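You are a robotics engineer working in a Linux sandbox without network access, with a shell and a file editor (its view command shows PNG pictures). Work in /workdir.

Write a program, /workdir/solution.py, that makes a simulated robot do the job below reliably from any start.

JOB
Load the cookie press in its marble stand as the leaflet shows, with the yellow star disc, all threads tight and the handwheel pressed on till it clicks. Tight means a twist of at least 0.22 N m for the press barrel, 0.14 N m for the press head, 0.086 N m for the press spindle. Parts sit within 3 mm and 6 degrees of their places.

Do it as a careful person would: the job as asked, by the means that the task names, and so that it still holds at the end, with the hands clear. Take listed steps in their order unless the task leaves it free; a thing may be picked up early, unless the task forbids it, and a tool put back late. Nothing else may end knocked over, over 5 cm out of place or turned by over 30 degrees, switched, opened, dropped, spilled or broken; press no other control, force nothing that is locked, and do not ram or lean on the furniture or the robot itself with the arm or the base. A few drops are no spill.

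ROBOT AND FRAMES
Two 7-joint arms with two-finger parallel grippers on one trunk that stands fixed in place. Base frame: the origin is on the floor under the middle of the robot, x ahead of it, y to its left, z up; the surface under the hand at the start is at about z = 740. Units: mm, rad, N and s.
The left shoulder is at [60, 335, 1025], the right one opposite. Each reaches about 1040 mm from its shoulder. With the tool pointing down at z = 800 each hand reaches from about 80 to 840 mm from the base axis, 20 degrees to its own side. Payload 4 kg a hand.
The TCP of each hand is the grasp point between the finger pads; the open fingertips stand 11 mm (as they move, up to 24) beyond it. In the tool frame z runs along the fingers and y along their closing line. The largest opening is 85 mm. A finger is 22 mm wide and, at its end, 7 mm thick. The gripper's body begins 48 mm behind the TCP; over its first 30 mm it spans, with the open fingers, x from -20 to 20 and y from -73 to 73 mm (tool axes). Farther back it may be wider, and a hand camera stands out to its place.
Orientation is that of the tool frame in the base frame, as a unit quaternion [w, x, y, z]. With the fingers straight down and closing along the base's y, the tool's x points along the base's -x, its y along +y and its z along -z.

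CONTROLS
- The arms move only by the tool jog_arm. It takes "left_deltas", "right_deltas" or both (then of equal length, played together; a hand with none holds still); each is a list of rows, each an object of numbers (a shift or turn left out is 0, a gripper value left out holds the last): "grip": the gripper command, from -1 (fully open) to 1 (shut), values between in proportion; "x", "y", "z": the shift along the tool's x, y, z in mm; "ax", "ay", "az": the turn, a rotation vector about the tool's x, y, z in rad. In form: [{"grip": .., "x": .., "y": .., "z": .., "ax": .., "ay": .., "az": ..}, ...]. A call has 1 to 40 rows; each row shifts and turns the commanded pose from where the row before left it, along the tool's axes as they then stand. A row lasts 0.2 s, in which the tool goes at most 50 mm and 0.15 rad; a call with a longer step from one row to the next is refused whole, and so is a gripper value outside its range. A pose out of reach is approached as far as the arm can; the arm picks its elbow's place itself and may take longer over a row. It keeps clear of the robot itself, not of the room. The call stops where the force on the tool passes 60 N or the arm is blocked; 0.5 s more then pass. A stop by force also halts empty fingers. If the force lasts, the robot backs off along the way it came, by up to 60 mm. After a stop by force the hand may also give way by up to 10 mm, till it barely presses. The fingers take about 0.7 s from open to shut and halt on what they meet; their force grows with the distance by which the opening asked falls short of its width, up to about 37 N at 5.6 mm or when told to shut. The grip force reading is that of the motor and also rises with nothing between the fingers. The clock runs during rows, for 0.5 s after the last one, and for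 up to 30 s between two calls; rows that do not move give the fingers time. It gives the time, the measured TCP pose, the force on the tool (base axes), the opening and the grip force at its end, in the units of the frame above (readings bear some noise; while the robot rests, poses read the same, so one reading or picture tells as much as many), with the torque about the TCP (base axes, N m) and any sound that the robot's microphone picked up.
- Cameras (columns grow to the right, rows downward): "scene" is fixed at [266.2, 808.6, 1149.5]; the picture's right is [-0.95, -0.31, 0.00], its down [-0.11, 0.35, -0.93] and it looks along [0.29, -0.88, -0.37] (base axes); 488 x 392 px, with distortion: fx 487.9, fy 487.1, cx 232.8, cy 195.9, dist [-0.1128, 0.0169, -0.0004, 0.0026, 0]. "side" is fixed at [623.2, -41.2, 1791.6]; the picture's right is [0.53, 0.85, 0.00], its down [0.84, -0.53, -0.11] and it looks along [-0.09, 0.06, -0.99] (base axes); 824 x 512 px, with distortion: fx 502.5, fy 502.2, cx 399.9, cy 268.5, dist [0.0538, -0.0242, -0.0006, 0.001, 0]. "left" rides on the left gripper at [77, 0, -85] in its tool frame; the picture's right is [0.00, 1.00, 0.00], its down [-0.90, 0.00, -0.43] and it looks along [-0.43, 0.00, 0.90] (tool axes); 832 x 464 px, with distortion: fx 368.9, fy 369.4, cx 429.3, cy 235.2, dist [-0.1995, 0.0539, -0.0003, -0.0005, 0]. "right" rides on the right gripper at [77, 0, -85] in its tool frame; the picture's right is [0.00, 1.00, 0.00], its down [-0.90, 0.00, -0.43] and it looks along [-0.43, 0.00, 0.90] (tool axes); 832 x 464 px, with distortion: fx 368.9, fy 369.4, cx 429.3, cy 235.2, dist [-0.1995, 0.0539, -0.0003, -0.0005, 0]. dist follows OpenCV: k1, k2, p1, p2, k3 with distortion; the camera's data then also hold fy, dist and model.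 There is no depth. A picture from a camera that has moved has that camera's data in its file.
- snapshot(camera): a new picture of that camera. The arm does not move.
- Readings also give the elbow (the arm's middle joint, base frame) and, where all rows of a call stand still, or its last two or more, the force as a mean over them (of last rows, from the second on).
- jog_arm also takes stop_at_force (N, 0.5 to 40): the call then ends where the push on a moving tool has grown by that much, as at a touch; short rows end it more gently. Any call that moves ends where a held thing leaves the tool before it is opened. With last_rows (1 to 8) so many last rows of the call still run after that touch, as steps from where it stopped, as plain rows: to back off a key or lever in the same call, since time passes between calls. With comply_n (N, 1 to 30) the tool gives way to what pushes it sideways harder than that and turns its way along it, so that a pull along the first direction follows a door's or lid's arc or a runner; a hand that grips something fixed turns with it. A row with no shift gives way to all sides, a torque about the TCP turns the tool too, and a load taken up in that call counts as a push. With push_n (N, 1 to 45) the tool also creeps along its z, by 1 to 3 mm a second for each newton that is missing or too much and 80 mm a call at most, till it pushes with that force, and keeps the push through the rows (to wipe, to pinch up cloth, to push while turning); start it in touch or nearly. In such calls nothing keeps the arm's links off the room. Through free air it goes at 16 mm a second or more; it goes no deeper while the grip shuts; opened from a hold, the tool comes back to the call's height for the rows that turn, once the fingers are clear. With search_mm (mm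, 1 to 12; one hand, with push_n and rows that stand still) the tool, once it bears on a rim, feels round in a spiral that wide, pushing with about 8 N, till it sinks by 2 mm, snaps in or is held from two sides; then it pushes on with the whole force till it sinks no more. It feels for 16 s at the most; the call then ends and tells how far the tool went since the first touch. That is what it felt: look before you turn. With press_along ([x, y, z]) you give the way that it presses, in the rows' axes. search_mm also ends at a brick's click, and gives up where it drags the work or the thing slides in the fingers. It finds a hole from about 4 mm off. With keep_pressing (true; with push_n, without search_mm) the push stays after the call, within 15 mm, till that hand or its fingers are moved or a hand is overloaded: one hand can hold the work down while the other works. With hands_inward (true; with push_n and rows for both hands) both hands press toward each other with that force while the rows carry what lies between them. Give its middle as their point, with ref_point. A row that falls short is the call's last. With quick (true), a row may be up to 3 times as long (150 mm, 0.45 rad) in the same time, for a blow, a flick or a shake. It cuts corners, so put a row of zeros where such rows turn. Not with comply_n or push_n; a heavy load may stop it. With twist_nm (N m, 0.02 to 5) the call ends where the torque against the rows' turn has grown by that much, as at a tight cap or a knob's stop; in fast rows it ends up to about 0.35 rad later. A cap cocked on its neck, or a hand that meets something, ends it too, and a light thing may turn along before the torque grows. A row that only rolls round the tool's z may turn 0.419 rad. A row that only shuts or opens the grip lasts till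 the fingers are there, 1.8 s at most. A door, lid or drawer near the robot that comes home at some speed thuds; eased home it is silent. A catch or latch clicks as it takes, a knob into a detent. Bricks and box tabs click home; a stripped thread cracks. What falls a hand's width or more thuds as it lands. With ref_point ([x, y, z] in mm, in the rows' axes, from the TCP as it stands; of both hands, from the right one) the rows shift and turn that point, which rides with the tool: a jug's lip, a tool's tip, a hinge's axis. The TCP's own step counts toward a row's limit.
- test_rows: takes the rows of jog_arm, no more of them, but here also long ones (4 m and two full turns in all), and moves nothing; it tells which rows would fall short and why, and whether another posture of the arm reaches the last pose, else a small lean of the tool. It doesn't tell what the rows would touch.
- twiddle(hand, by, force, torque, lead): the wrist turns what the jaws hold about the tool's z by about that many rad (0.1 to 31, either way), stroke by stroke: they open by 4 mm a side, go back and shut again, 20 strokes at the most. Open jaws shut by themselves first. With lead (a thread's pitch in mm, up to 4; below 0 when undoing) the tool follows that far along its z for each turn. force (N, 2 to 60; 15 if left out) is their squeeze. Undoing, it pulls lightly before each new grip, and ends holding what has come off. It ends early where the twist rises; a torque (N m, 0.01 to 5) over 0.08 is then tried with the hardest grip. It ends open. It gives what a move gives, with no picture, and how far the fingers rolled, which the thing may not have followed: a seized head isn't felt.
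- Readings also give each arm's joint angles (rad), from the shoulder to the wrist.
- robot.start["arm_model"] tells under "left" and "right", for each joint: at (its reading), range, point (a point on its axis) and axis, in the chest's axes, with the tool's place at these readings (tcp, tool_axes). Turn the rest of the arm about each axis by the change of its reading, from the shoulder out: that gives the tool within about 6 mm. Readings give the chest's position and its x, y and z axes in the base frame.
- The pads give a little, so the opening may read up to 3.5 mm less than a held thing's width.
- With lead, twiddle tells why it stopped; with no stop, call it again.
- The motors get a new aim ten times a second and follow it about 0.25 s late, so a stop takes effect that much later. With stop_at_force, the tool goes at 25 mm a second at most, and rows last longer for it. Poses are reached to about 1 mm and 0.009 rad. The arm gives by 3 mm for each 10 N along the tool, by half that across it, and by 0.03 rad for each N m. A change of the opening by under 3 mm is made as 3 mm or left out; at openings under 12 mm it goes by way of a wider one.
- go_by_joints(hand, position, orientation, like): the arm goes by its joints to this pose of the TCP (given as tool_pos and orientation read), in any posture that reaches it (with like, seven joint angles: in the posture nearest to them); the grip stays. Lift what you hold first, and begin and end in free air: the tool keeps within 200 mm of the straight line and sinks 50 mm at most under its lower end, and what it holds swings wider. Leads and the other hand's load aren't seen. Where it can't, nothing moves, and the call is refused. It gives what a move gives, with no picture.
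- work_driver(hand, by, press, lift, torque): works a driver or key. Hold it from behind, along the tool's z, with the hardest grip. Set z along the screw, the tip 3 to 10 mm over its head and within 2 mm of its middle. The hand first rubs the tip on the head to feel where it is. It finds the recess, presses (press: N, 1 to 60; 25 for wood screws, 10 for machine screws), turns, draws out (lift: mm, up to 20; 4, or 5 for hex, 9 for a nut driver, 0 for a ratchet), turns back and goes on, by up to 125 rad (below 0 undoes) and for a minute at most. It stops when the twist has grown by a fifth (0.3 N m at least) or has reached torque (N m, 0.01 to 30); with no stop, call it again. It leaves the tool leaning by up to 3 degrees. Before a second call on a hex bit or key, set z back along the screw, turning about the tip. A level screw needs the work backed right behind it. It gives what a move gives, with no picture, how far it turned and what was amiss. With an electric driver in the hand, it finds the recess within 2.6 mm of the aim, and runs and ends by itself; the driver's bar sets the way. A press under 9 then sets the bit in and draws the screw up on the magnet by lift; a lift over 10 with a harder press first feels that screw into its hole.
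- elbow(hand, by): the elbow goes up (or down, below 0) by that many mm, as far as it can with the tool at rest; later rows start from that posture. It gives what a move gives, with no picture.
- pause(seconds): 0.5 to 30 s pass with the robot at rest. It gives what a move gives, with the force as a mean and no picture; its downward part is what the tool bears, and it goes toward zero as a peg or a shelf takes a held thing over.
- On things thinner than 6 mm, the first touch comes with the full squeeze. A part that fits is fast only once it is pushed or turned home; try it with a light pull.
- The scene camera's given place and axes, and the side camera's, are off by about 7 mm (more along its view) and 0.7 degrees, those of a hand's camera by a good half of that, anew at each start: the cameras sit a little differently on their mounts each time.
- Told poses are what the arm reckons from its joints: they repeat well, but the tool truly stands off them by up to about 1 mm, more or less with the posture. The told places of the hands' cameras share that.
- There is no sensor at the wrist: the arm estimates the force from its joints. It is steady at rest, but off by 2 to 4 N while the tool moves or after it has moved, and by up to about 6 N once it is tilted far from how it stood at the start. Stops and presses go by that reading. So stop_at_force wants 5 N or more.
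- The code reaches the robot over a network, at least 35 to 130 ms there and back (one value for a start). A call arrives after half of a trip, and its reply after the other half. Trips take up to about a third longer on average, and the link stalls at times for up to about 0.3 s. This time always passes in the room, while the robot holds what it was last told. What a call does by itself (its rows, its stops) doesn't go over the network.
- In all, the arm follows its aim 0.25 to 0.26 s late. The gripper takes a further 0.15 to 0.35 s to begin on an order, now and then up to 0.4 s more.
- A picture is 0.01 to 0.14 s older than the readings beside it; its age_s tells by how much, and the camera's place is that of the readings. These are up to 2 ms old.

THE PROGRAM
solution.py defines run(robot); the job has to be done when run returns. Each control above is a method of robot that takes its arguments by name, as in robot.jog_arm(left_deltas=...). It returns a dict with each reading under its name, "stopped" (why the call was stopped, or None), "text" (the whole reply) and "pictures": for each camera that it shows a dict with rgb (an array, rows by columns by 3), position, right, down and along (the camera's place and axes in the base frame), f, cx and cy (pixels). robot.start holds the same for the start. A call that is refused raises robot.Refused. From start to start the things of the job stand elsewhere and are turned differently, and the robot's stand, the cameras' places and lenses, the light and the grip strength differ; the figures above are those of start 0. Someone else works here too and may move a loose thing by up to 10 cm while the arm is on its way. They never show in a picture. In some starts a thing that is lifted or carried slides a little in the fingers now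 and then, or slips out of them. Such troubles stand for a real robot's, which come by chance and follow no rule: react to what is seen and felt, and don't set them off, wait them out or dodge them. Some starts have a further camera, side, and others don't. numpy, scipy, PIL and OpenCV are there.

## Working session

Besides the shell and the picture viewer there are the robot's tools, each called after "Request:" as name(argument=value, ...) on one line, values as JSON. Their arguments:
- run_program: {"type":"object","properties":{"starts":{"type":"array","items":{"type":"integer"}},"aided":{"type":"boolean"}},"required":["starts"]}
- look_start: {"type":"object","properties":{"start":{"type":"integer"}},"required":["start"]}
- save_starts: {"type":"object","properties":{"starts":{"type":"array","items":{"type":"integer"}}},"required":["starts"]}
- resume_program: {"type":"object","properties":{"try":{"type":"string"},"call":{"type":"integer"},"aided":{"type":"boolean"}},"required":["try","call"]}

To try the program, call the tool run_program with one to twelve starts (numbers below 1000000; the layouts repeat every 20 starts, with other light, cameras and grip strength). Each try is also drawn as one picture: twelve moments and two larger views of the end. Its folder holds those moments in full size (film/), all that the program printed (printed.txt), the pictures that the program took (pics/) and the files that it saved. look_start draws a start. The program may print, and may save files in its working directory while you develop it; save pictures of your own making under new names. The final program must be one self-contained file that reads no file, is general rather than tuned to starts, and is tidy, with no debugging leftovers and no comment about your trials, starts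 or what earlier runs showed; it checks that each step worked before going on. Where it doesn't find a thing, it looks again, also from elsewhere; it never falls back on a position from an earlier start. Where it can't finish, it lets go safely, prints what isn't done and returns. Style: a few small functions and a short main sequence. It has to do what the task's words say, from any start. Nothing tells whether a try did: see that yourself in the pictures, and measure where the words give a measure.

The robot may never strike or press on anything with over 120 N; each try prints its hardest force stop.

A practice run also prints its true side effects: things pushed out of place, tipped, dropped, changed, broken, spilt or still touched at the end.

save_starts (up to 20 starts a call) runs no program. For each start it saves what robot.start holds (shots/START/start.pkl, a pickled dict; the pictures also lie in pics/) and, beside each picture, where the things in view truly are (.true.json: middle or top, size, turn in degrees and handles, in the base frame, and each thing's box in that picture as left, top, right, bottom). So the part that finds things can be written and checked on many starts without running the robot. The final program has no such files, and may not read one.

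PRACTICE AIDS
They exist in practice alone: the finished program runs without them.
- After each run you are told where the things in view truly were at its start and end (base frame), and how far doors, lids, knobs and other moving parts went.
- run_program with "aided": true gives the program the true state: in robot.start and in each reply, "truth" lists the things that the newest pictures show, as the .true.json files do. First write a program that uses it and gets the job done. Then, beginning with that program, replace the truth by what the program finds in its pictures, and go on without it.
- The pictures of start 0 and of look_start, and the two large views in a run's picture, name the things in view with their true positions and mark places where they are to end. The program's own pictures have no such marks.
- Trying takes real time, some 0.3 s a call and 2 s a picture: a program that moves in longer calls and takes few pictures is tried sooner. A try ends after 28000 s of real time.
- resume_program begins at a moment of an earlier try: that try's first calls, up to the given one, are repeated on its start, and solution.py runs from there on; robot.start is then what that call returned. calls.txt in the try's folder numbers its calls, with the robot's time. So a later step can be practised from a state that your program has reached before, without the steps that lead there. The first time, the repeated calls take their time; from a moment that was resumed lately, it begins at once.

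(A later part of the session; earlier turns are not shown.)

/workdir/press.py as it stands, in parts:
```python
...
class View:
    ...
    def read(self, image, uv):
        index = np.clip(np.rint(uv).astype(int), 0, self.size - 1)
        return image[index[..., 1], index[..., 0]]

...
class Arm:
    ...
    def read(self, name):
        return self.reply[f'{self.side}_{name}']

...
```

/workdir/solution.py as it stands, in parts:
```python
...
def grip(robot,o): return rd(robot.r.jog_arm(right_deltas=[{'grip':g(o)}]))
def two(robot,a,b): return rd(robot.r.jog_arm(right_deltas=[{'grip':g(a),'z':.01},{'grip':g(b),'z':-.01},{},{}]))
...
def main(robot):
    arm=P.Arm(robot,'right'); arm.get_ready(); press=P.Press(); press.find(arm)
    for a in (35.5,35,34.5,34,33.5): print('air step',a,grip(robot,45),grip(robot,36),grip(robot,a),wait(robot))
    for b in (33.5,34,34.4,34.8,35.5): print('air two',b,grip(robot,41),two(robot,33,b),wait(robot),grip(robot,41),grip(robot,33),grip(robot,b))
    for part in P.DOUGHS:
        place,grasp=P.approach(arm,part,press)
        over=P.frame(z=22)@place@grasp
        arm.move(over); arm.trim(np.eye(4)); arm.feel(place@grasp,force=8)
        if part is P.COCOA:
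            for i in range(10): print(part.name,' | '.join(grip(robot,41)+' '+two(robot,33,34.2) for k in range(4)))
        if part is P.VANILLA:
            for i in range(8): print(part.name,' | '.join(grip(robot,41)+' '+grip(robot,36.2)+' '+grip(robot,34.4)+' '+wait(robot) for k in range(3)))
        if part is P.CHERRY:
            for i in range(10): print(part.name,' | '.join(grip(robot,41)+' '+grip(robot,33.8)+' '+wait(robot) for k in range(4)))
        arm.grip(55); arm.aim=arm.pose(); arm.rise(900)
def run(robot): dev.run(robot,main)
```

Request:
run_program(starts=[7,3], aided=true)

```text
start 7: the program ran to its end; ended at 470 s after 389 calls; force stops 0; side effects: none; picture: runs/014_start7/film.png
truly, at the start (base frame, mm): marble stand middle [742.0, -2.0, 756.0], turned -167.0 degrees; nose ring middle [584.0, 212.0, 756.0], turned -96.0 degrees; star disc middle [569.0, -290.0, 758.0], turned -86.0 degrees; cocoa dough middle [694.0, -282.0, 757.0], turned -86.0 degrees; vanilla dough middle [699.0, -362.0, 757.0], turned -86.0 degrees; cherry dough middle [689.0, -202.0, 757.0], turned -86.0 degrees; press piston middle [658.0, 204.0, 762.0], turned -96.0 degrees; press barrel middle [733.0, 196.0, 801.0], turned -96.0 degrees; press head middle [647.0, 281.0, 757.0], turned -96.0 degrees; press spindle middle [748.0, 330.0, 791.0], turned -96.0 degrees; press handwheel middle [595.0, 357.0, 758.0], turned -96.0 degrees; flower disc middle [564.0, -210.0, 758.0], turned -86.0 degrees; press tray middle [666.0, 274.0, 762.0], turned -96.0 degrees; diamond disc middle [575.0, -370.0, 758.0], turned -86.0 degrees; dough tray middle [644.0, -285.0, 748.0], turned -86.0 degrees
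truly, at the end (base frame, mm): marble stand middle [742.0, -2.0, 756.0], turned -167.0 degrees; nose ring middle [584.0, 212.0, 756.0], turned -96.0 degrees; star disc middle [569.0, -290.0, 758.0], turned -86.0 degrees; cocoa dough middle [695.0, -283.0, 757.0], turned -86.0 degrees; vanilla dough middle [699.0, -362.0, 757.0], turned -86.0 degrees; cherry dough middle [689.0, -203.0, 757.0], turned -85.0 degrees; press piston middle [658.0, 204.0, 762.0], turned -96.0 degrees; press barrel middle [733.0, 196.0, 801.0], turned -96.0 degrees; press head middle [647.0, 281.0, 757.0], turned -96.0 degrees; press spindle middle [748.0, 330.0, 791.0], turned -96.0 degrees; press handwheel middle [595.0, 357.0, 758.0], turned -96.0 degrees; dough tray middle [644.0, -285.0, 748.0], turned -86.0 degrees; flower disc middle [564.0, -210.0, 758.0], turned -86.0 degrees; diamond disc middle [575.0, -370.0, 758.0], turned -86.0 degrees; press tray middle [666.0, 274.0, 762.0], turned -96.0 degrees; leaflet middle [956.0, -95.0, 873.0], turned -91.0 degrees
.9/0.1 0.8:35.9/0.1 1.1:35.9/0.0 | 1.1:41.3/0.0 1.2:35.9/0.1 0.8:35.9/0.1 1.1:35.9/0.0
vanilla dough 1.2:41.3/0.1 1.1:35.9/0.0 0.8:35.9/0.0 1.1:35.9/0.2 | 1.0:41.3/0.0 1.2:35.9/0.1 0.7:35.9/0.1 1.1:35.9/0.1 | 1.2:41.3/0.2 1.0:35.9/0.0 0.8:35.9/0.1 1.1:35.9/0.0
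vanilla dough 1.1:41.3/0.0 1.2:35.9/0.1 0.8:35.9/0.1 1.1:35.9/0.0 | 1.0:41.3/0.1 1.1:35.9/0.1 0.8:35.9/0.0 1.1:35.9/0.0 | 1.2:41.3/0.1 1.0:35.9/0.1 0.7:35.9/0.1 1.1:35.9/0.0
vanilla dough 1.2:41.3/0.0 1.2:35.9/0.1 0.8:35.9/0.1 1.1:35.9/0.0 | 1.1:41.3/0.3 1.2:35.9/0.2 0.8:35.9/0.0 1.1:35.9/0.0 | 1.0:41.3/0.0 1.1:35.9/0.0 0.8:35.9/0.1 1.1:35.9/0.0
 320.4 [34] scan cherry dough 0 (689.1 -202.7 744.3 yaw -0.0) 0.75
 328.4 [39] hover cherry dough [-0.28 0.75 0.54 | 0.00 0.00 -0.00] 0.75
cherry dough 17.7:41.3/0.2 1.8:33.5/0.1! 1.1:33.5/0.0 | 1.1:41.0/0.0 1.2:33.5/0.2 1.1:33.5/0.1 | 1.2:41.0/0.0 1.0:33.9/0.1 1.0:33.9/0.0 | 1.2:41.0/0.1 1.2:33.9/0.1 1.1:33.9/0.1
cherry dough 1.0:41.0/0.1 1.1:33.9/0.1 1.1:33.9/0.0 | 1.2:41.0/0.0 1.2:33.9/0.0 1.1:33.9/0.1 | 1.2:41.0/0.1 0.9:33.9/0.1 1.1:33.9/0.0 | 1.2:41.0/0.1 1.0:33.9/0.0 1.1:33.9/0.1
cherry dough 1.2:41.0/0.2 1.1:33.9/0.0 1.1:33.9/0.1 | 1.0:41.0/0.0 1.0:33.9/0.1 1.1:33.9/0.1 | 1.1:41.0/0.0 1.2:33.9/0.1 1.1:33.9/0.0 | 1.0:41.0/0.0 1.2:33.9/0.1 1.0:33.9/0.2
cherry dough 1.2:41.0/0.0 1.2:33.9/0.0 1.1:33.9/0.1 | 1.0:41.0/0.1 1.2:33.9/0.1 1.0:33.9/0.1 | 1.2:41.0/0.1 1.2:33.9/0.1 1.1:33.9/0.0 | 1.0:41.0/0.0 1.1:33.9/0.0 1.1:33.9/0.0
cherry dough 1.2:41.0/0.2 1.2:33.9/0.1 1.1:33.9/0.1 | 1.2:41.0/0.1 1.1:33.9/0.2 1.1:33.9/0.1 | 1.2:41.0/0.1 1.2:33.9/0.0 1.1:33.9/0.1 | 1.1:41.0/0.0 1.2:33.9/0.0 1.1:33.9/0.1
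cherry dough 1.2:41.0/0.0 1.2:33.9/0.0 1.0:33.9/0.0 | 1.2:41.0/0.1 1.2:33.9/0.2 1.1:33.9/0.1 | 1.2:41.0/0.0 1.1:33.9/0.1 1.1:33.9/0.1 | 1.2:41.0/0.0 1.0:33.9/0.2 1.1:33.9/0.0
cherry dough 1.2:41.0/0.1 1.1:33.9/0.0 1.1:33.9/0.0 | 1.0:41.0/0.1 1.2:33.9/0.1 1.0:33.9/0.0 | 1.2:41.0/0.1 1.2:33.9/0.1 1.1:33.9/0.1 | 1.2:41.0/0.1 1.2:33.9/0.1 1.0:33.9/0.0
cherry dough 1.2:41.0/0.1 1.2:33.9/0.0 1.1:33.9/0.1 | 1.2:41.0/0.1 1.1:33.9/0.0 1.1:33.9/0.1 | 1.4:41.0/0.1 1.0:33.9/0.0 1.1:33.9/0.1 | 1.1:41.0/0.1 1.2:33.9/0.0 1.1:33.9/0.0
cherry dough 1.2:41.0/0.2 1.2:33.9/0.0 1.1:33.9/0.1 | 1.1:41.0/0.2 1.2:33.9/0.1 1.1:33.9/0.1 | 1.2:41.0/0.1 1.2:33.9/0.1 1.0:33.9/0.0 | 1.2:41.0/0.2 1.0:33.9/0.1 1.1:33.9/0.2
cherry dough 1.2:41.0/0.1 1.1:33.9/0.1 1.1:33.9/0.1 | 1.2:41.0/0.2 1.2:33.9/0.0 1.1:33.9/0.1 | 1.1:41.0/0.1 1.2:33.9/0.0 1.1:33.9/0.1 | 1.2:41.0/0.0 1.2:33.9/0.0 1.0:33.9/0.1

start 3: the program ran to its end; ended at 454 s after 389 calls; force stops 0; side effects: none; picture: runs/014_start3/film.png
truly, at the start (base frame, mm): marble stand middle [598.0, 42.0, 756.0], turned -102.0 degrees; nose ring middle [458.0, 252.0, 756.0], turned -102.0 degrees; star disc middle [453.0, -255.0, 758.0], turned -83.0 degrees; cocoa dough middle [577.0, -239.0, 757.0], turned -83.0 degrees; vanilla dough middle [587.0, -318.0, 757.0], turned -83.0 degrees; cherry dough middle [567.0, -160.0, 757.0], turned -83.0 degrees; press piston middle [531.0, 236.0, 762.0], turned -102.0 degrees; press barrel middle [605.0, 220.0, 801.0], turned -102.0 degrees; press head middle [528.0, 313.0, 757.0], turned -102.0 degrees; press spindle middle [633.0, 352.0, 791.0], turned -102.0 degrees; press handwheel middle [484.0, 394.0, 758.0], turned -102.0 degrees; flower disc middle [443.0, -175.0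, 758.0], turned -83.0 degrees; dough tray middle [527.0, -245.0, 748.0], turned -83.0 degrees; press tray middle [546.0, 304.0, 762.0], turned -102.0 degrees; diamond disc middle [463.0, -334.0, 758.0], turned -83.0 degrees
truly, at the end (base frame, mm): marble stand middle [598.0, 42.0, 756.0], turned -102.0 degrees; nose ring middle [458.0, 252.0, 756.0], turned -102.0 degrees; star disc middle [453.0, -255.0, 758.0], turned -83.0 degrees; cocoa dough middle [577.0, -239.0, 757.0], turned -81.0 degrees; vanilla dough middle [587.0, -318.0, 757.0], turned -83.0 degrees; cherry dough middle [566.0, -160.0, 757.0], turned -82.0 degrees; press piston middle [531.0, 236.0, 762.0], turned -102.0 degrees; press barrel middle [605.0, 220.0, 801.0], turned -102.0 degrees; press head middle [528.0, 313.0, 757.0], turned -102.0 degrees; press spindle middle [633.0, 352.0, 791.0], turned -102.0 degrees; press handwheel middle [484.0, 394.0, 758.0], turned -102.0 degrees; dough tray middle [527.0, -245.0, 748.0], turned -83.0 degrees; flower disc middle [443.0, -175.0, 758.0], turned -83.0 degrees; diamond disc middle [463.0, -334.0, 758.0], turned -83.0 degrees; leaflet middle [870.0, -14.0, 873.0], turned -89.0 degrees; press tray middle [546.0, 304.0, 762.0], turned -102.0 degrees
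9/0.0 0.8:35.9/0.0 1.0:35.9/0.0 | 1.0:40.7/0.1 1.3:35.9/0.1 0.8:35.9/0.1 1.0:35.9/0.0
vanilla dough 1.0:40.7/0.1 1.1:35.9/0.2 0.7:35.9/0.0 1.1:35.9/0.1 | 1.1:40.7/0.1 1.0:35.9/0.0 0.7:35.9/0.0 1.1:35.9/0.0 | 1.1:40.7/0.1 1.0:35.9/0.0 0.7:35.9/0.1 1.1:35.9/0.0
vanilla dough 1.0:40.7/0.0 1.1:35.9/0.1 0.7:35.9/0.1 1.1:35.9/0.0 | 0.9:40.7/0.0 1.2:35.9/0.0 0.8:35.9/0.0 1.0:35.9/0.1 | 1.2:40.7/0.1 0.9:35.9/0.0 0.8:35.9/0.1 1.0:35.9/0.0
vanilla dough 1.2:40.7/0.0 0.9:35.9/0.1 0.8:35.9/0.0 1.0:35.9/0.1 | 1.2:40.7/0.1 0.9:35.9/0.1 0.8:35.9/0.1 1.0:35.9/0.1 | 1.0:40.7/0.0 0.9:35.9/0.0 0.8:35.9/0.0 1.0:35.9/0.1
 307.4 [34] scan cherry dough 0 (566.6 -160.0 746.0 yaw -0.0) 0.66
 316.4 [39] hover cherry dough [0.54 0.58 0.38 | -0.00 -0.00 -0.00] 0.48
cherry dough 17.9:40.7/0.0 1.1:34.4/0.6 1.1:34.4/1.0 | 1.1:41.1/0.0 1.4:32.9/2.2 1.0:32.9/1.9 | 1.2:41.4/0.1 1.1:34.0/0.9 1.1:34.0/1.2 | 1.1:40.7/0.0 1.0:34.0/0.7 1.0:34.0/0.4
cherry dough 1.2:41.1/0.0 1.0:34.4/0.6 1.0:34.4/1.0 | 1.0:41.1/0.2 1.3:32.6/2.5 1.0:32.9/2.1 | 1.0:41.1/0.0 1.4:32.9/1.8 1.0:32.9/1.9 | 1.2:40.7/0.0 1.1:34.0/1.0 1.1:34.0/1.0
cherry dough 1.1:40.7/0.1 1.3:34.4/0.8 1.0:34.4/0.6 | 1.2:41.1/0.0 0.9:32.6/2.7 1.0:32.9/1.9 | 1.2:41.4/0.0 1.1:34.0/0.9 1.1:34.0/0.9 | 1.1:40.7/0.0 1.2:34.0/1.0 1.0:34.0/0.8
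cherry dough 1.2:40.7/0.1 1.1:34.4/0.9 1.1:34.4/1.0 | 1.1:41.1/0.2 1.0:32.9/2.7 1.0:32.9/2.5 | 1.2:41.4/0.0 1.1:34.0/0.9 1.1:34.0/0.9 | 0.9:40.7/0.1 1.2:34.0/1.0 1.0:34.0/0.9
cherry dough 1.0:40.7/0.0 1.1:34.4/0.3 1.1:34.4/1.1 | 1.0:41.1/0.1 0.9:32.9/2.9 1.0:32.9/1.7 | 1.2:41.4/0.0 1.1:34.0/0.9 1.1:34.0/1.0 | 0.9:40.7/0.1 1.2:34.0/0.6 1.0:34.0/0.7
cherry dough 1.2:40.7/0.1 1.1:34.4/0.7 1.1:34.4/0.7 | 1.1:41.1/0.0 1.5:32.9/2.0 1.1:32.9/2.4 | 1.1:40.7/0.0 1.2:34.0/1.0 1.0:34.0/1.0 | 1.0:40.7/0.1 1.1:34.4/0.8 1.1:34.4/0.8
cherry dough 1.1:41.1/0.0 1.9:32.6/2.1 1.1:32.9/2.4 | 1.9:41.1/0.0 1.3:32.9/1.8 1.1:32.9/2.2 | 1.1:41.4/0.0 1.2:34.0/1.0 1.0:34.0/0.9 | 1.0:40.7/0.0 1.0:34.0/1.0 1.0:34.0/1.2
cherry dough 1.2:41.1/0.1 1.1:34.4/1.1 1.1:34.4/0.9 | 0.9:41.1/0.0 1.0:32.9/2.2 1.0:32.9/1.9 | 1.1:40.7/0.1 1.2:34.0/1.2 1.0:34.0/1.1 | 1.2:40.7/0.2 1.1:34.4/0.8 1.1:34.4/1.0
cherry dough 1.1:41.1/0.1 1.0:29.2/19.3 1.0:35.1/0.0 | 1.2:41.1/0.1 1.1:34.0/0.1 1.1:34.0/0.1 | 1.1:41.1/0.0 1.0:34.0/0.0 1.0:34.0/0.1 | 1.0:41.1/0.1 1.1:34.0/0.0 1.1:34.0/0.1
cherry dough 0.9:41.1/0.1 1.2:34.0/0.1 1.1:34.0/0.0 | 0.9:41.1/0.0 0.9:34.0/0.1 1.1:34.0/0.1 | 1.2:41.1/0.0 1.1:34.0/0.0 1.1:34.0/0.0 | 0.9:41.1/0.1 1.2:34.0/0.0 1.0:34.0/0.0
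```

```bash
cd /workdir; ls runs; for s in 7 3; do cat runs/*_start$s/printed.txt | tail -48 | cut -c1-200 | grep -v scan | grep -v hover; done
```

```text
002_start2
003_start2
004_start2
005_start2
006_start2
007_start2
008_start2
009_start2
010_start7
011_start4
011_start7
012_start7
013_start7
014_start3
014_start7
cherry dough 1.1:33.1/0.1 1.1:33.1/0.0 1.4:53.8/0.2 | 1.2:33.1/0.2 1.1:33.1/0.1 1.3:53.8/0.0 | 1.4:33.1/0.1 1.1:33.1/0.2 1.2:53.8/0.0 | 1.2:33.1/0.0 1.1:33.1/0.0 1.3:53.8/0.0
cherry dough 1.4:33.1/0.0 1.1:33.1/0.0 1.2:53.8/0.0 | 1.2:32.8/0.0 1.1:32.8/0.0 1.3:53.8/0.0 | 1.4:32.8/0.0 1.2:32.8/0.0 1.3:53.8/0.1 | 1.4:32.8/0.1 1.1:32.8/0.0 1.2:53.8/0.0
   3.5 [4] calibrate right [-3.84 -1.48 1.47 | -0.52 0.39 -0.15] 0.92
   6.5 [7] find stand (743.5 -2.6 760.6 yaw -16.6) 0.81
air step 35.5 8.6:45.2/0.0 1.2:36.3/0.0 0.8:36.3/0.0 1.0:36.3/0.1
air step 35 1.2:45.2/0.1 1.2:36.3/0.0 0.8:36.3/0.0 1.1:36.3/0.0
air step 34.5 1.2:45.2/0.1 1.1:36.3/0.1 0.8:36.3/0.0 1.1:36.3/0.0
air step 34 1.2:45.2/0.0 1.2:36.3/0.0 1.2:33.1/0.1 1.1:33.1/0.1
air step 33.5 1.2:45.2/0.0 1.2:36.3/0.1 1.3:33.1/0.0 1.0:33.1/0.1
air two 33.5 1.2:41.3/0.0 1.8:33.1/0.1 1.1:33.1/0.0 1.2:41.3/0.1 1.1:33.1/0.0 0.8:33.1/0.0
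air two 34 1.0:41.3/0.1 1.8:33.1/0.1 1.1:33.1/0.1 1.2:41.3/0.0 1.1:33.1/0.0 0.8:33.1/0.0
air two 34.4 1.2:41.3/0.1 1.8:33.1/0.0 1.0:33.1/0.0 1.2:41.3/0.0 1.2:33.1/0.1 0.8:33.1/0.0
air two 34.8 1.0:41.3/0.1 1.7:33.1/0.0 1.1:33.1/0.0 1.0:41.3/0.0 1.2:33.1/0.1 0.8:33.1/0.0
air two 35.5 1.2:41.3/0.1 2.2:36.3/0.0 1.1:36.3/0.1 1.2:41.3/0.1 1.2:33.1/0.1 1.2:36.3/0.0
cocoa dough 16.5:41.3/0.1 1.8:33.5/1.1 | 1.0:41.7/0.1 1.8:33.5/0.9 | 1.1:41.0/0.1 1.8:32.8/1.4 | 1.2:41.0/0.2 1.8:33.1/1.4
cocoa dough 1.2:41.3/0.0 1.8:33.5/0.5 | 1.1:41.3/0.0 1.8:33.5/1.3 | 1.2:41.7/0.0 1.6:33.5/1.4 | 1.2:41.0/0.0 1.8:33.1/1.3
cocoa dough 1.1:41.0/0.1 1.8:33.1/0.9 | 1.2:41.3/0.1 1.6:33.1/1.0 | 1.1:41.3/0.1 1.8:33.5/1.2 | 1.2:41.7/0.1 2.5:34.7/0.1
cocoa dough 1.0:41.0/0.0 1.7:33.1/1.4 | 1.2:41.0/0.0 1.8:33.1/1.6 | 1.0:41.3/0.1 1.8:33.5/1.0 | 1.2:41.3/0.0 1.7:33.5/1.3
cocoa dough 1.2:41.7/0.1 1.8:32.8/1.3 | 1.2:41.0/0.0 1.8:33.1/1.4 | 1.0:41.3/0.1 1.7:33.1/0.7 | 1.2:41.3/0.1 1.8:33.5/0.9
cocoa dough 1.2:41.7/0.0 2.0:34.7/0.1 | 1.1:41.0/0.0 1.8:32.8/1.5 | 1.0:41.0/0.0 1.8:33.1/1.3 | 1.4:41.3/0.1 1.7:33.1/0.5
cocoa dough 1.2:41.3/0.1 1.6:34.3/1.0 | 1.4:41.3/0.0 1.8:33.5/1.3 | 1.1:41.7/0.1 2.5:34.7/0.7 | 1.2:41.0/0.1 1.8:33.1/1.1
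cocoa dough 1.2:41.0/0.1 1.7:33.1/1.3 | 1.2:41.3/0.0 1.8:33.5/1.2 | 1.2:41.3/0.1 1.6:33.5/0.5 | 1.0:41.7/0.0 2.4:34.7/0.1
cocoa dough 1.2:41.0/0.0 1.6:33.1/1.0 | 1.0:41.0/0.0 1.6:33.1/0.9 | 1.1:41.3/0.0 1.8:33.5/0.8 | 1.2:41.3/0.0 1.8:33.5/0.7
cocoa dough 1.2:41.7/0.0 1.9:34.3/0.0 | 1.2:41.7/0.0 1.8:33.5/1.0 | 1.2:41.0/0.0 1.6:33.1/1.4 | 1.1:41.0/0.2 1.8:33.1/0.5
vanilla dough 17.5:41.3/0.0 1.0:35.9/0.0 0.7:35.9/0.0 1.1:35.9/0.0 | 1.2:41.3/0.1 1.0:35.9/0.0 0.8:35.9/0.1 1.0:35.9/0.1 | 1.0:41.3/0.1 1.0:35.9/0.1 0.8:35.9/0.0 1.1:35.9/0.0
vanilla dough 0.9:41.3/0.1 1.4:35.9/0.1 0.8:35.9/0.1 1.1:35.9/0.1 | 1.2:41.3/0.0 1.1:35.9/0.1 0.8:35.9/0.2 1.1:35.9/0.1 | 1.2:41.3/0.0 1.2:35.9/0.0 0.7:35.9/0.0 1.1:35.9/0.0
vanilla dough 1.0:41.3/0.0 1.2:35.9/0.0 0.8:35.9/0.1 1.1:35.9/0.1 | 0.9:41.3/0.1 1.2:35.9/0.1 0.8:35.9/0.1 1.1:35.9/0.1 | 1.2:41.3/0.0 1.1:35.9/0.0 0.9:35.9/0.0 1.0:35.9/0.2
vanilla dough 1.2:41.3/0.0 1.2:35.9/0.1 0.8:35.9/0.1 1.1:35.9/0.1 | 1.1:41.3/0.1 1.2:35.9/0.1 0.8:35.9/0.2 1.1:35.9/0.1 | 1.0:41.3/0.0 1.1:35.9/0.0 0.8:35.9/0.0 1.1:35.9/0.1
vanilla dough 1.2:41.3/0.0 1.2:35.9/0.1 0.7:35.9/0.0 1.1:35.9/0.1 | 1.2:41.3/0.1 1.0:35.9/0.1 0.8:35.9/0.1 1.1:35.9/0.0 | 1.1:41.3/0.0 1.2:35.9/0.1 0.8:35.9/0.1 1.1:35.9/0.0
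vanilla dough 1.2:41.3/0.1 1.1:35.9/0.0 0.8:35.9/0.0 1.1:35.9/0.2 | 1.0:41.3/0.0 1.2:35.9/0.1 0.7:35.9/0.1 1.1:35.9/0.1 | 1.2:41.3/0.2 1.0:35.9/0.0 0.8:35.9/0.1 1.1:35.9/0.0
vanilla dough 1.1:41.3/0.0 1.2:35.9/0.1 0.8:35.9/0.1 1.1:35.9/0.0 | 1.0:41.3/0.1 1.1:35.9/0.1 0.8:35.9/0.0 1.1:35.9/0.0 | 1.2:41.3/0.1 1.0:35.9/0.1 0.7:35.9/0.1 1.1:35.9/0.0
vanilla dough 1.2:41.3/0.0 1.2:35.9/0.1 0.8:35.9/0.1 1.1:35.9/0.0 | 1.1:41.3/0.3 1.2:35.9/0.2 0.8:35.9/0.0 1.1:35.9/0.0 | 1.0:41.3/0.0 1.1:35.9/0.0 0.8:35.9/0.1 1.1:35.9/0.0
cherry dough 17.7:41.3/0.2 1.8:33.5/0.1! 1.1:33.5/0.0 | 1.1:41.0/0.0 1.2:33.5/0.2 1.1:33.5/0.1 | 1.2:41.0/0.0 1.0:33.9/0.1 1.0:33.9/0.0 | 1.2:41.0/0.1 1.2:33.9/0.1 1.1:33.9/0.1
cherry dough 1.0:41.0/0.1 1.1:33.9/0.1 1.1:33.9/0.0 | 1.2:41.0/0.0 1.2:33.9/0.0 1.1:33.9/0.1 | 1.2:41.0/0.1 0.9:33.9/0.1 1.1:33.9/0.0 | 1.2:41.0/0.1 1.0:33.9/0.0 1.1:33.9/0.1
cherry dough 1.2:41.0/0.2 1.1:33.9/0.0 1.1:33.9/0.1 | 1.0:41.0/0.0 1.0:33.9/0.1 1.1:33.9/0.1 | 1.1:41.0/0.0 1.2:33.9/0.1 1.1:33.9/0.0 | 1.0:41.0/0.0 1.2:33.9/0.1 1.0:33.9/0.2
cherry dough 1.2:41.0/0.0 1.2:33.9/0.0 1.1:33.9/0.1 | 1.0:41.0/0.1 1.2:33.9/0.1 1.0:33.9/0.1 | 1.2:41.0/0.1 1.2:33.9/0.1 1.1:33.9/0.0 | 1.0:41.0/0.0 1.1:33.9/0.0 1.1:33.9/0.0
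cherry dough 1.2:41.0/0.2 1.2:33.9/0.1 1.1:33.9/0.1 | 1.2:41.0/0.1 1.1:33.9/0.2 1.1:33.9/0.1 | 1.2:41.0/0.1 1.2:33.9/0.0 1.1:33.9/0.1 | 1.1:41.0/0.0 1.2:33.9/0.0 1.1:33.9/0.1
cherry dough 1.2:41.0/0.0 1.2:33.9/0.0 1.0:33.9/0.0 | 1.2:41.0/0.1 1.2:33.9/0.2 1.1:33.9/0.1 | 1.2:41.0/0.0 1.1:33.9/0.1 1.1:33.9/0.1 | 1.2:41.0/0.0 1.0:33.9/0.2 1.1:33.9/0.0
cherry dough 1.2:41.0/0.1 1.1:33.9/0.0 1.1:33.9/0.0 | 1.0:41.0/0.1 1.2:33.9/0.1 1.0:33.9/0.0 | 1.2:41.0/0.1 1.2:33.9/0.1 1.1:33.9/0.1 | 1.2:41.0/0.1 1.2:33.9/0.1 1.0:33.9/0.0
cherry dough 1.2:41.0/0.1 1.2:33.9/0.0 1.1:33.9/0.1 | 1.2:41.0/0.1 1.1:33.9/0.0 1.1:33.9/0.1 | 1.4:41.0/0.1 1.0:33.9/0.0 1.1:33.9/0.1 | 1.1:41.0/0.1 1.2:33.9/0.0 1.1:33.9/0.0
cherry dough 1.2:41.0/0.2 1.2:33.9/0.0 1.1:33.9/0.1 | 1.1:41.0/0.2 1.2:33.9/0.1 1.1:33.9/0.1 | 1.2:41.0/0.1 1.2:33.9/0.1 1.0:33.9/0.0 | 1.2:41.0/0.2 1.0:33.9/0.1 1.1:33.9/0.2
cherry dough 1.2:41.0/0.1 1.1:33.9/0.1 1.1:33.9/0.1 | 1.2:41.0/0.2 1.2:33.9/0.0 1.1:33.9/0.1 | 1.1:41.0/0.1 1.2:33.9/0.0 1.1:33.9/0.1 | 1.2:41.0/0.0 1.2:33.9/0.0 1.0:33.9/0.1
   3.5 [4] calibrate right [-1.16 -1.46 -1.26 | -0.05 0.06 -0.09] 0.87
   6.4 [7] find stand (598.0 42.9 760.7 yaw -12.1) 0.78
air step 35.5 8.3:45.1/0.0 1.1:36.3/0.0 0.8:36.3/0.0 1.0:36.3/0.2
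air step 35 1.2:45.1/0.0 1.1:36.3/0.0 0.8:36.3/0.0 1.0:36.3/0.0
air step 34.5 1.2:45.1/0.0 1.1:36.3/0.1 0.8:36.3/0.1 1.0:36.3/0.1
air step 34 1.2:45.1/0.0 1.2:36.3/0.1 1.2:33.3/0.0 1.1:33.3/0.0
air step 33.5 1.3:45.1/0.0 1.2:36.3/0.1 1.2:33.3/0.1 1.1:33.3/0.1
air two 33.5 1.1:41.1/0.1 1.8:33.3/0.1 1.0:33.3/0.1 1.2:41.1/0.1 1.1:33.3/0.1 0.8:33.3/0.1
air two 34 1.1:41.1/0.1 1.5:33.3/0.1 1.1:33.3/0.1 1.1:41.1/0.0 1.2:33.3/0.0 0.7:33.3/0.1
air two 34.4 1.2:41.1/0.0 1.7:33.3/0.1 1.1:33.3/0.0 1.1:41.1/0.1 1.0:33.3/0.1 0.7:33.3/0.0
air two 34.8 1.0:41.1/0.0 1.7:33.3/0.0 1.1:33.3/0.0 1.1:41.1/0.0 1.2:33.3/0.1 0.7:33.3/0.1
air two 35.5 1.2:41.1/0.1 2.2:36.3/0.0 1.1:36.3/0.0 1.1:41.1/0.1 1.0:33.3/0.0 1.2:36.3/0.0
cocoa dough 14.3:41.1/0.1 1.8:33.7/1.1 | 1.1:41.4/0.0 1.6:33.7/0.9 | 1.1:40.7/0.0 1.8:33.3/1.8 | 1.1:41.1/0.0 1.8:33.7/1.3
cocoa dough 1.1:41.1/0.0 2.0:35.1/0.1 | 0.9:41.1/0.0 1.7:33.7/1.2 | 1.0:41.1/0.2 1.9:34.8/0.0 | 1.0:40.7/0.1 1.8:33.3/1.0
cocoa dough 1.1:41.1/0.0 1.7:33.7/0.9 | 1.2:41.4/0.0 1.5:33.7/1.1 | 1.2:40.7/0.0 1.8:33.3/1.6 | 0.9:41.1/0.0 1.6:33.3/0.8
cocoa dough 1.1:41.1/0.0 1.7:33.7/1.2 | 1.2:41.4/0.1 2.3:34.0/0.1 | 1.0:40.7/0.1 1.7:33.3/1.0 | 1.2:41.1/0.1 1.5:33.7/0.6
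cocoa dough 1.0:41.1/0.1 1.7:33.7/0.4 | 1.2:41.4/0.0 1.7:33.7/0.1 | 1.2:41.4/0.0 1.7:33.7/0.1 | 1.0:41.4/0.0 1.7:33.7/0.1
cocoa dough 1.0:41.4/0.0 2.0:33.7/0.1 | 1.1:41.4/0.0 1.6:33.7/0.1 | 1.1:41.4/0.0 2.0:33.7/0.1 | 1.1:41.4/0.0 1.8:33.7/0.2
cocoa dough 1.1:41.4/0.2 1.8:33.7/0.2 | 1.1:41.4/0.1 1.8:33.7/0.1 | 1.1:41.4/0.0 1.8:33.7/0.0 | 1.1:41.4/0.0 1.8:33.7/0.0
cocoa dough 1.1:41.4/0.1 1.8:33.7/0.0 | 1.1:41.4/0.0 1.8:33.7/0.0 | 1.1:41.4/0.1 1.8:33.7/0.0 | 1.1:41.4/0.1 1.8:33.7/0.1
cocoa dough 1.1:41.4/0.0 1.8:33.7/0.1 | 1.1:41.4/0.0 1.8:33.7/0.0 | 1.1:41.4/0.0 1.7:33.7/0.0 | 1.2:41.4/0.1 2.0:33.7/0.1
cocoa dough 0.9:41.4/0.1 1.7:33.7/0.0 | 1.0:41.4/0.0 1.7:33.7/0.0 | 1.0:41.4/0.1 1.7:33.7/0.0 | 1.0:41.4/0.1 1.7:33.7/0.1
vanilla dough 17.3:41.4/0.0 0.9:36.3/0.2 1.3:34.0/1.4 1.0:34.0/0.5 | 1.0:40.7/0.1 0.9:36.6/0.1 1.2:34.0/0.5 1.1:34.0/0.8 | 1.2:40.7/0.2 1.1:35.9/0.2 0.7:35.9/0.1 1.1:35.9/0.0
vanilla dough 1.1:40.7/0.0 1.0:35.9/0.1 0.8:35.9/0.1 1.1:35.9/0.0 | 1.1:40.7/0.1 1.4:35.9/0.0 0.7:35.9/0.0 1.1:35.9/0.1 | 0.9:40.7/0.0 1.0:35.9/0.1 0.7:35.9/0.1 1.1:35.9/0.1
vanilla dough 1.0:40.7/0.1 0.9:35.9/0.1 0.7:35.9/0.1 1.1:35.9/0.1 | 1.2:40.7/0.1 1.0:35.9/0.1 0.7:35.9/0.1 1.1:35.9/0.1 | 1.1:40.7/0.1 1.0:35.9/0.1 0.7:35.9/0.0 1.1:35.9/0.1
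vanilla dough 0.9:40.7/0.1 1.0:35.9/0.1 0.7:35.9/0.0 1.1:35.9/0.1 | 0.9:40.7/0.1 1.1:35.9/0.0 0.8:35.9/0.1 1.0:35.9/0.1 | 1.2:40.7/0.1 0.9:35.9/0.0 0.8:35.9/0.1 1.0:35.9/0.1
vanilla dough 1.2:40.7/0.0 1.3:35.9/0.1 0.8:35.9/0.1 1.0:35.9/0.0 | 1.2:40.7/0.0 0.9:35.9/0.0 0.8:35.9/0.0 1.0:35.9/0.0 | 1.0:40.7/0.1 1.3:35.9/0.1 0.8:35.9/0.1 1.0:35.9/0.0
vanilla dough 1.0:40.7/0.1 1.1:35.9/0.2 0.7:35.9/0.0 1.1:35.9/0.1 | 1.1:40.7/0.1 1.0:35.9/0.0 0.7:35.9/0.0 1.1:35.9/0.0 | 1.1:40.7/0.1 1.0:35.9/0.0 0.7:35.9/0.1 1.1:35.9/0.0
vanilla dough 1.0:40.7/0.0 1.1:35.9/0.1 0.7:35.9/0.1 1.1:35.9/0.0 | 0.9:40.7/0.0 1.2:35.9/0.0 0.8:35.9/0.0 1.0:35.9/0.1 | 1.2:40.7/0.1 0.9:35.9/0.0 0.8:35.9/0.1 1.0:35.9/0.0
vanilla dough 1.2:40.7/0.0 0.9:35.9/0.1 0.8:35.9/0.0 1.0:35.9/0.1 | 1.2:40.7/0.1 0.9:35.9/0.1 0.8:35.9/0.1 1.0:35.9/0.1 | 1.0:40.7/0.0 0.9:35.9/0.0 0.8:35.9/0.0 1.0:35.9/0.1
cherry dough 17.9:40.7/0.0 1.1:34.4/0.6 1.1:34.4/1.0 | 1.1:41.1/0.0 1.4:32.9/2.2 1.0:32.9/1.9 | 1.2:41.4/0.1 1.1:34.0/0.9 1.1:34.0/1.2 | 1.1:40.7/0.0 1.0:34.0/0.7 1.0:34.0/0.4
cherry dough 1.2:41.1/0.0 1.0:34.4/0.6 1.0:34.4/1.0 | 1.0:41.1/0.2 1.3:32.6/2.5 1.0:32.9/2.1 | 1.0:41.1/0.0 1.4:32.9/1.8 1.0:32.9/1.9 | 1.2:40.7/0.0 1.1:34.0/1.0 1.1:34.0/1.0
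cherry dough 1.1:40.7/0.1 1.3:34.4/0.8 1.0:34.4/0.6 | 1.2:41.1/0.0 0.9:32.6/2.7 1.0:32.9/1.9 | 1.2:41.4/0.0 1.1:34.0/0.9 1.1:34.0/0.9 | 1.1:40.7/0.0 1.2:34.0/1.0 1.0:34.0/0.8
cherry dough 1.2:40.7/0.1 1.1:34.4/0.9 1.1:34.4/1.0 | 1.1:41.1/0.2 1.0:32.9/2.7 1.0:32.9/2.5 | 1.2:41.4/0.0 1.1:34.0/0.9 1.1:34.0/0.9 | 0.9:40.7/0.1 1.2:34.0/1.0 1.0:34.0/0.9
cherry dough 1.0:40.7/0.0 1.1:34.4/0.3 1.1:34.4/1.1 | 1.0:41.1/0.1 0.9:32.9/2.9 1.0:32.9/1.7 | 1.2:41.4/0.0 1.1:34.0/0.9 1.1:34.0/1.0 | 0.9:40.7/0.1 1.2:34.0/0.6 1.0:34.0/0.7
cherry dough 1.2:40.7/0.1 1.1:34.4/0.7 1.1:34.4/0.7 | 1.1:41.1/0.0 1.5:32.9/2.0 1.1:32.9/2.4 | 1.1:40.7/0.0 1.2:34.0/1.0 1.0:34.0/1.0 | 1.0:40.7/0.1 1.1:34.4/0.8 1.1:34.4/0.8
cherry dough 1.1:41.1/0.0 1.9:32.6/2.1 1.1:32.9/2.4 | 1.9:41.1/0.0 1.3:32.9/1.8 1.1:32.9/2.2 | 1.1:41.4/0.0 1.2:34.0/1.0 1.0:34.0/0.9 | 1.0:40.7/0.0 1.0:34.0/1.0 1.0:34.0/1.2
cherry dough 1.2:41.1/0.1 1.1:34.4/1.1 1.1:34.4/0.9 | 0.9:41.1/0.0 1.0:32.9/2.2 1.0:32.9/1.9 | 1.1:40.7/0.1 1.2:34.0/1.2 1.0:34.0/1.1 | 1.2:40.7/0.2 1.1:34.4/0.8 1.1:34.4/1.0
cherry dough 1.1:41.1/0.1 1.0:29.2/19.3 1.0:35.1/0.0 | 1.2:41.1/0.1 1.1:34.0/0.1 1.1:34.0/0.1 | 1.1:41.1/0.0 1.0:34.0/0.0 1.0:34.0/0.1 | 1.0:41.1/0.1 1.1:34.0/0.0 1.1:34.0/0.1
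cherry dough 0.9:41.1/0.1 1.2:34.0/0.1 1.1:34.0/0.0 | 0.9:41.1/0.0 0.9:34.0/0.1 1.1:34.0/0.1 | 1.2:41.1/0.0 1.1:34.0/0.0 1.1:34.0/0.0 | 0.9:41.1/0.1 1.2:34.0/0.0 1.0:34.0/0.0
```

```bash
cd /workdir && python3 - <<'E'
s=open('solution.py').read()
i=s.index("    for a in (35.5"); j=s.index("    for part in P.DOUGHS")
s=s[:i]+s[j:]
i=s.index("        if part is P.COCOA"); j=s.index("        arm.grip(55)")
s=s[:i]+"""        pre,a,b={'co':(41,32.7,33.3),'va':(41,32.2,33.0),'ch':(54,32.7,33.4)}[part.name[:2]]
        for i in range(5): print(part.name[:2],' | '.join(grip(robot,pre).split(':')[1].split('/')[0]+' '+two(robot,a,b) for k in range(8)))
"""+s[j:]
open('solution.py','w').write(s)
E
cat solution.py | tail -14
```

```text
    s='%.1f:%.1f/%.1f%s'%(r['time']-T[0],r['right_opening'],r['right_finger_force'],'!' if r['stopped'] else ''); T[0]=r['time']; return s
def grip(robot,o): return rd(robot.r.jog_arm(right_deltas=[{'grip':g(o)}]))
def two(robot,a,b): return rd(robot.r.jog_arm(right_deltas=[{'grip':g(a),'z':.01},{'grip':g(b),'z':-.01},{},{}]))
def wait(robot): return rd(robot.r.pause(seconds=0.5))
def main(robot):
    arm=P.Arm(robot,'right'); arm.get_ready(); press=P.Press(); press.find(arm)
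    for part in P.DOUGHS:
        place,grasp=P.approach(arm,part,press)
        over=P.frame(z=22)@place@grasp
        arm.move(over); arm.trim(np.eye(4)); arm.feel(place@grasp,force=8)
        pre,a,b={'co':(41,32.7,33.3),'va':(41,32.2,33.0),'ch':(54,32.7,33.4)}[part.name[:2]]
        for i in range(5): print(part.name[:2],' | '.join(grip(robot,pre).split(':')[1].split('/')[0]+' '+two(robot,a,b) for k in range(8)))
        arm.grip(55); arm.aim=arm.pose(); arm.rise(900)
def run(robot): dev.run(robot,main)
```

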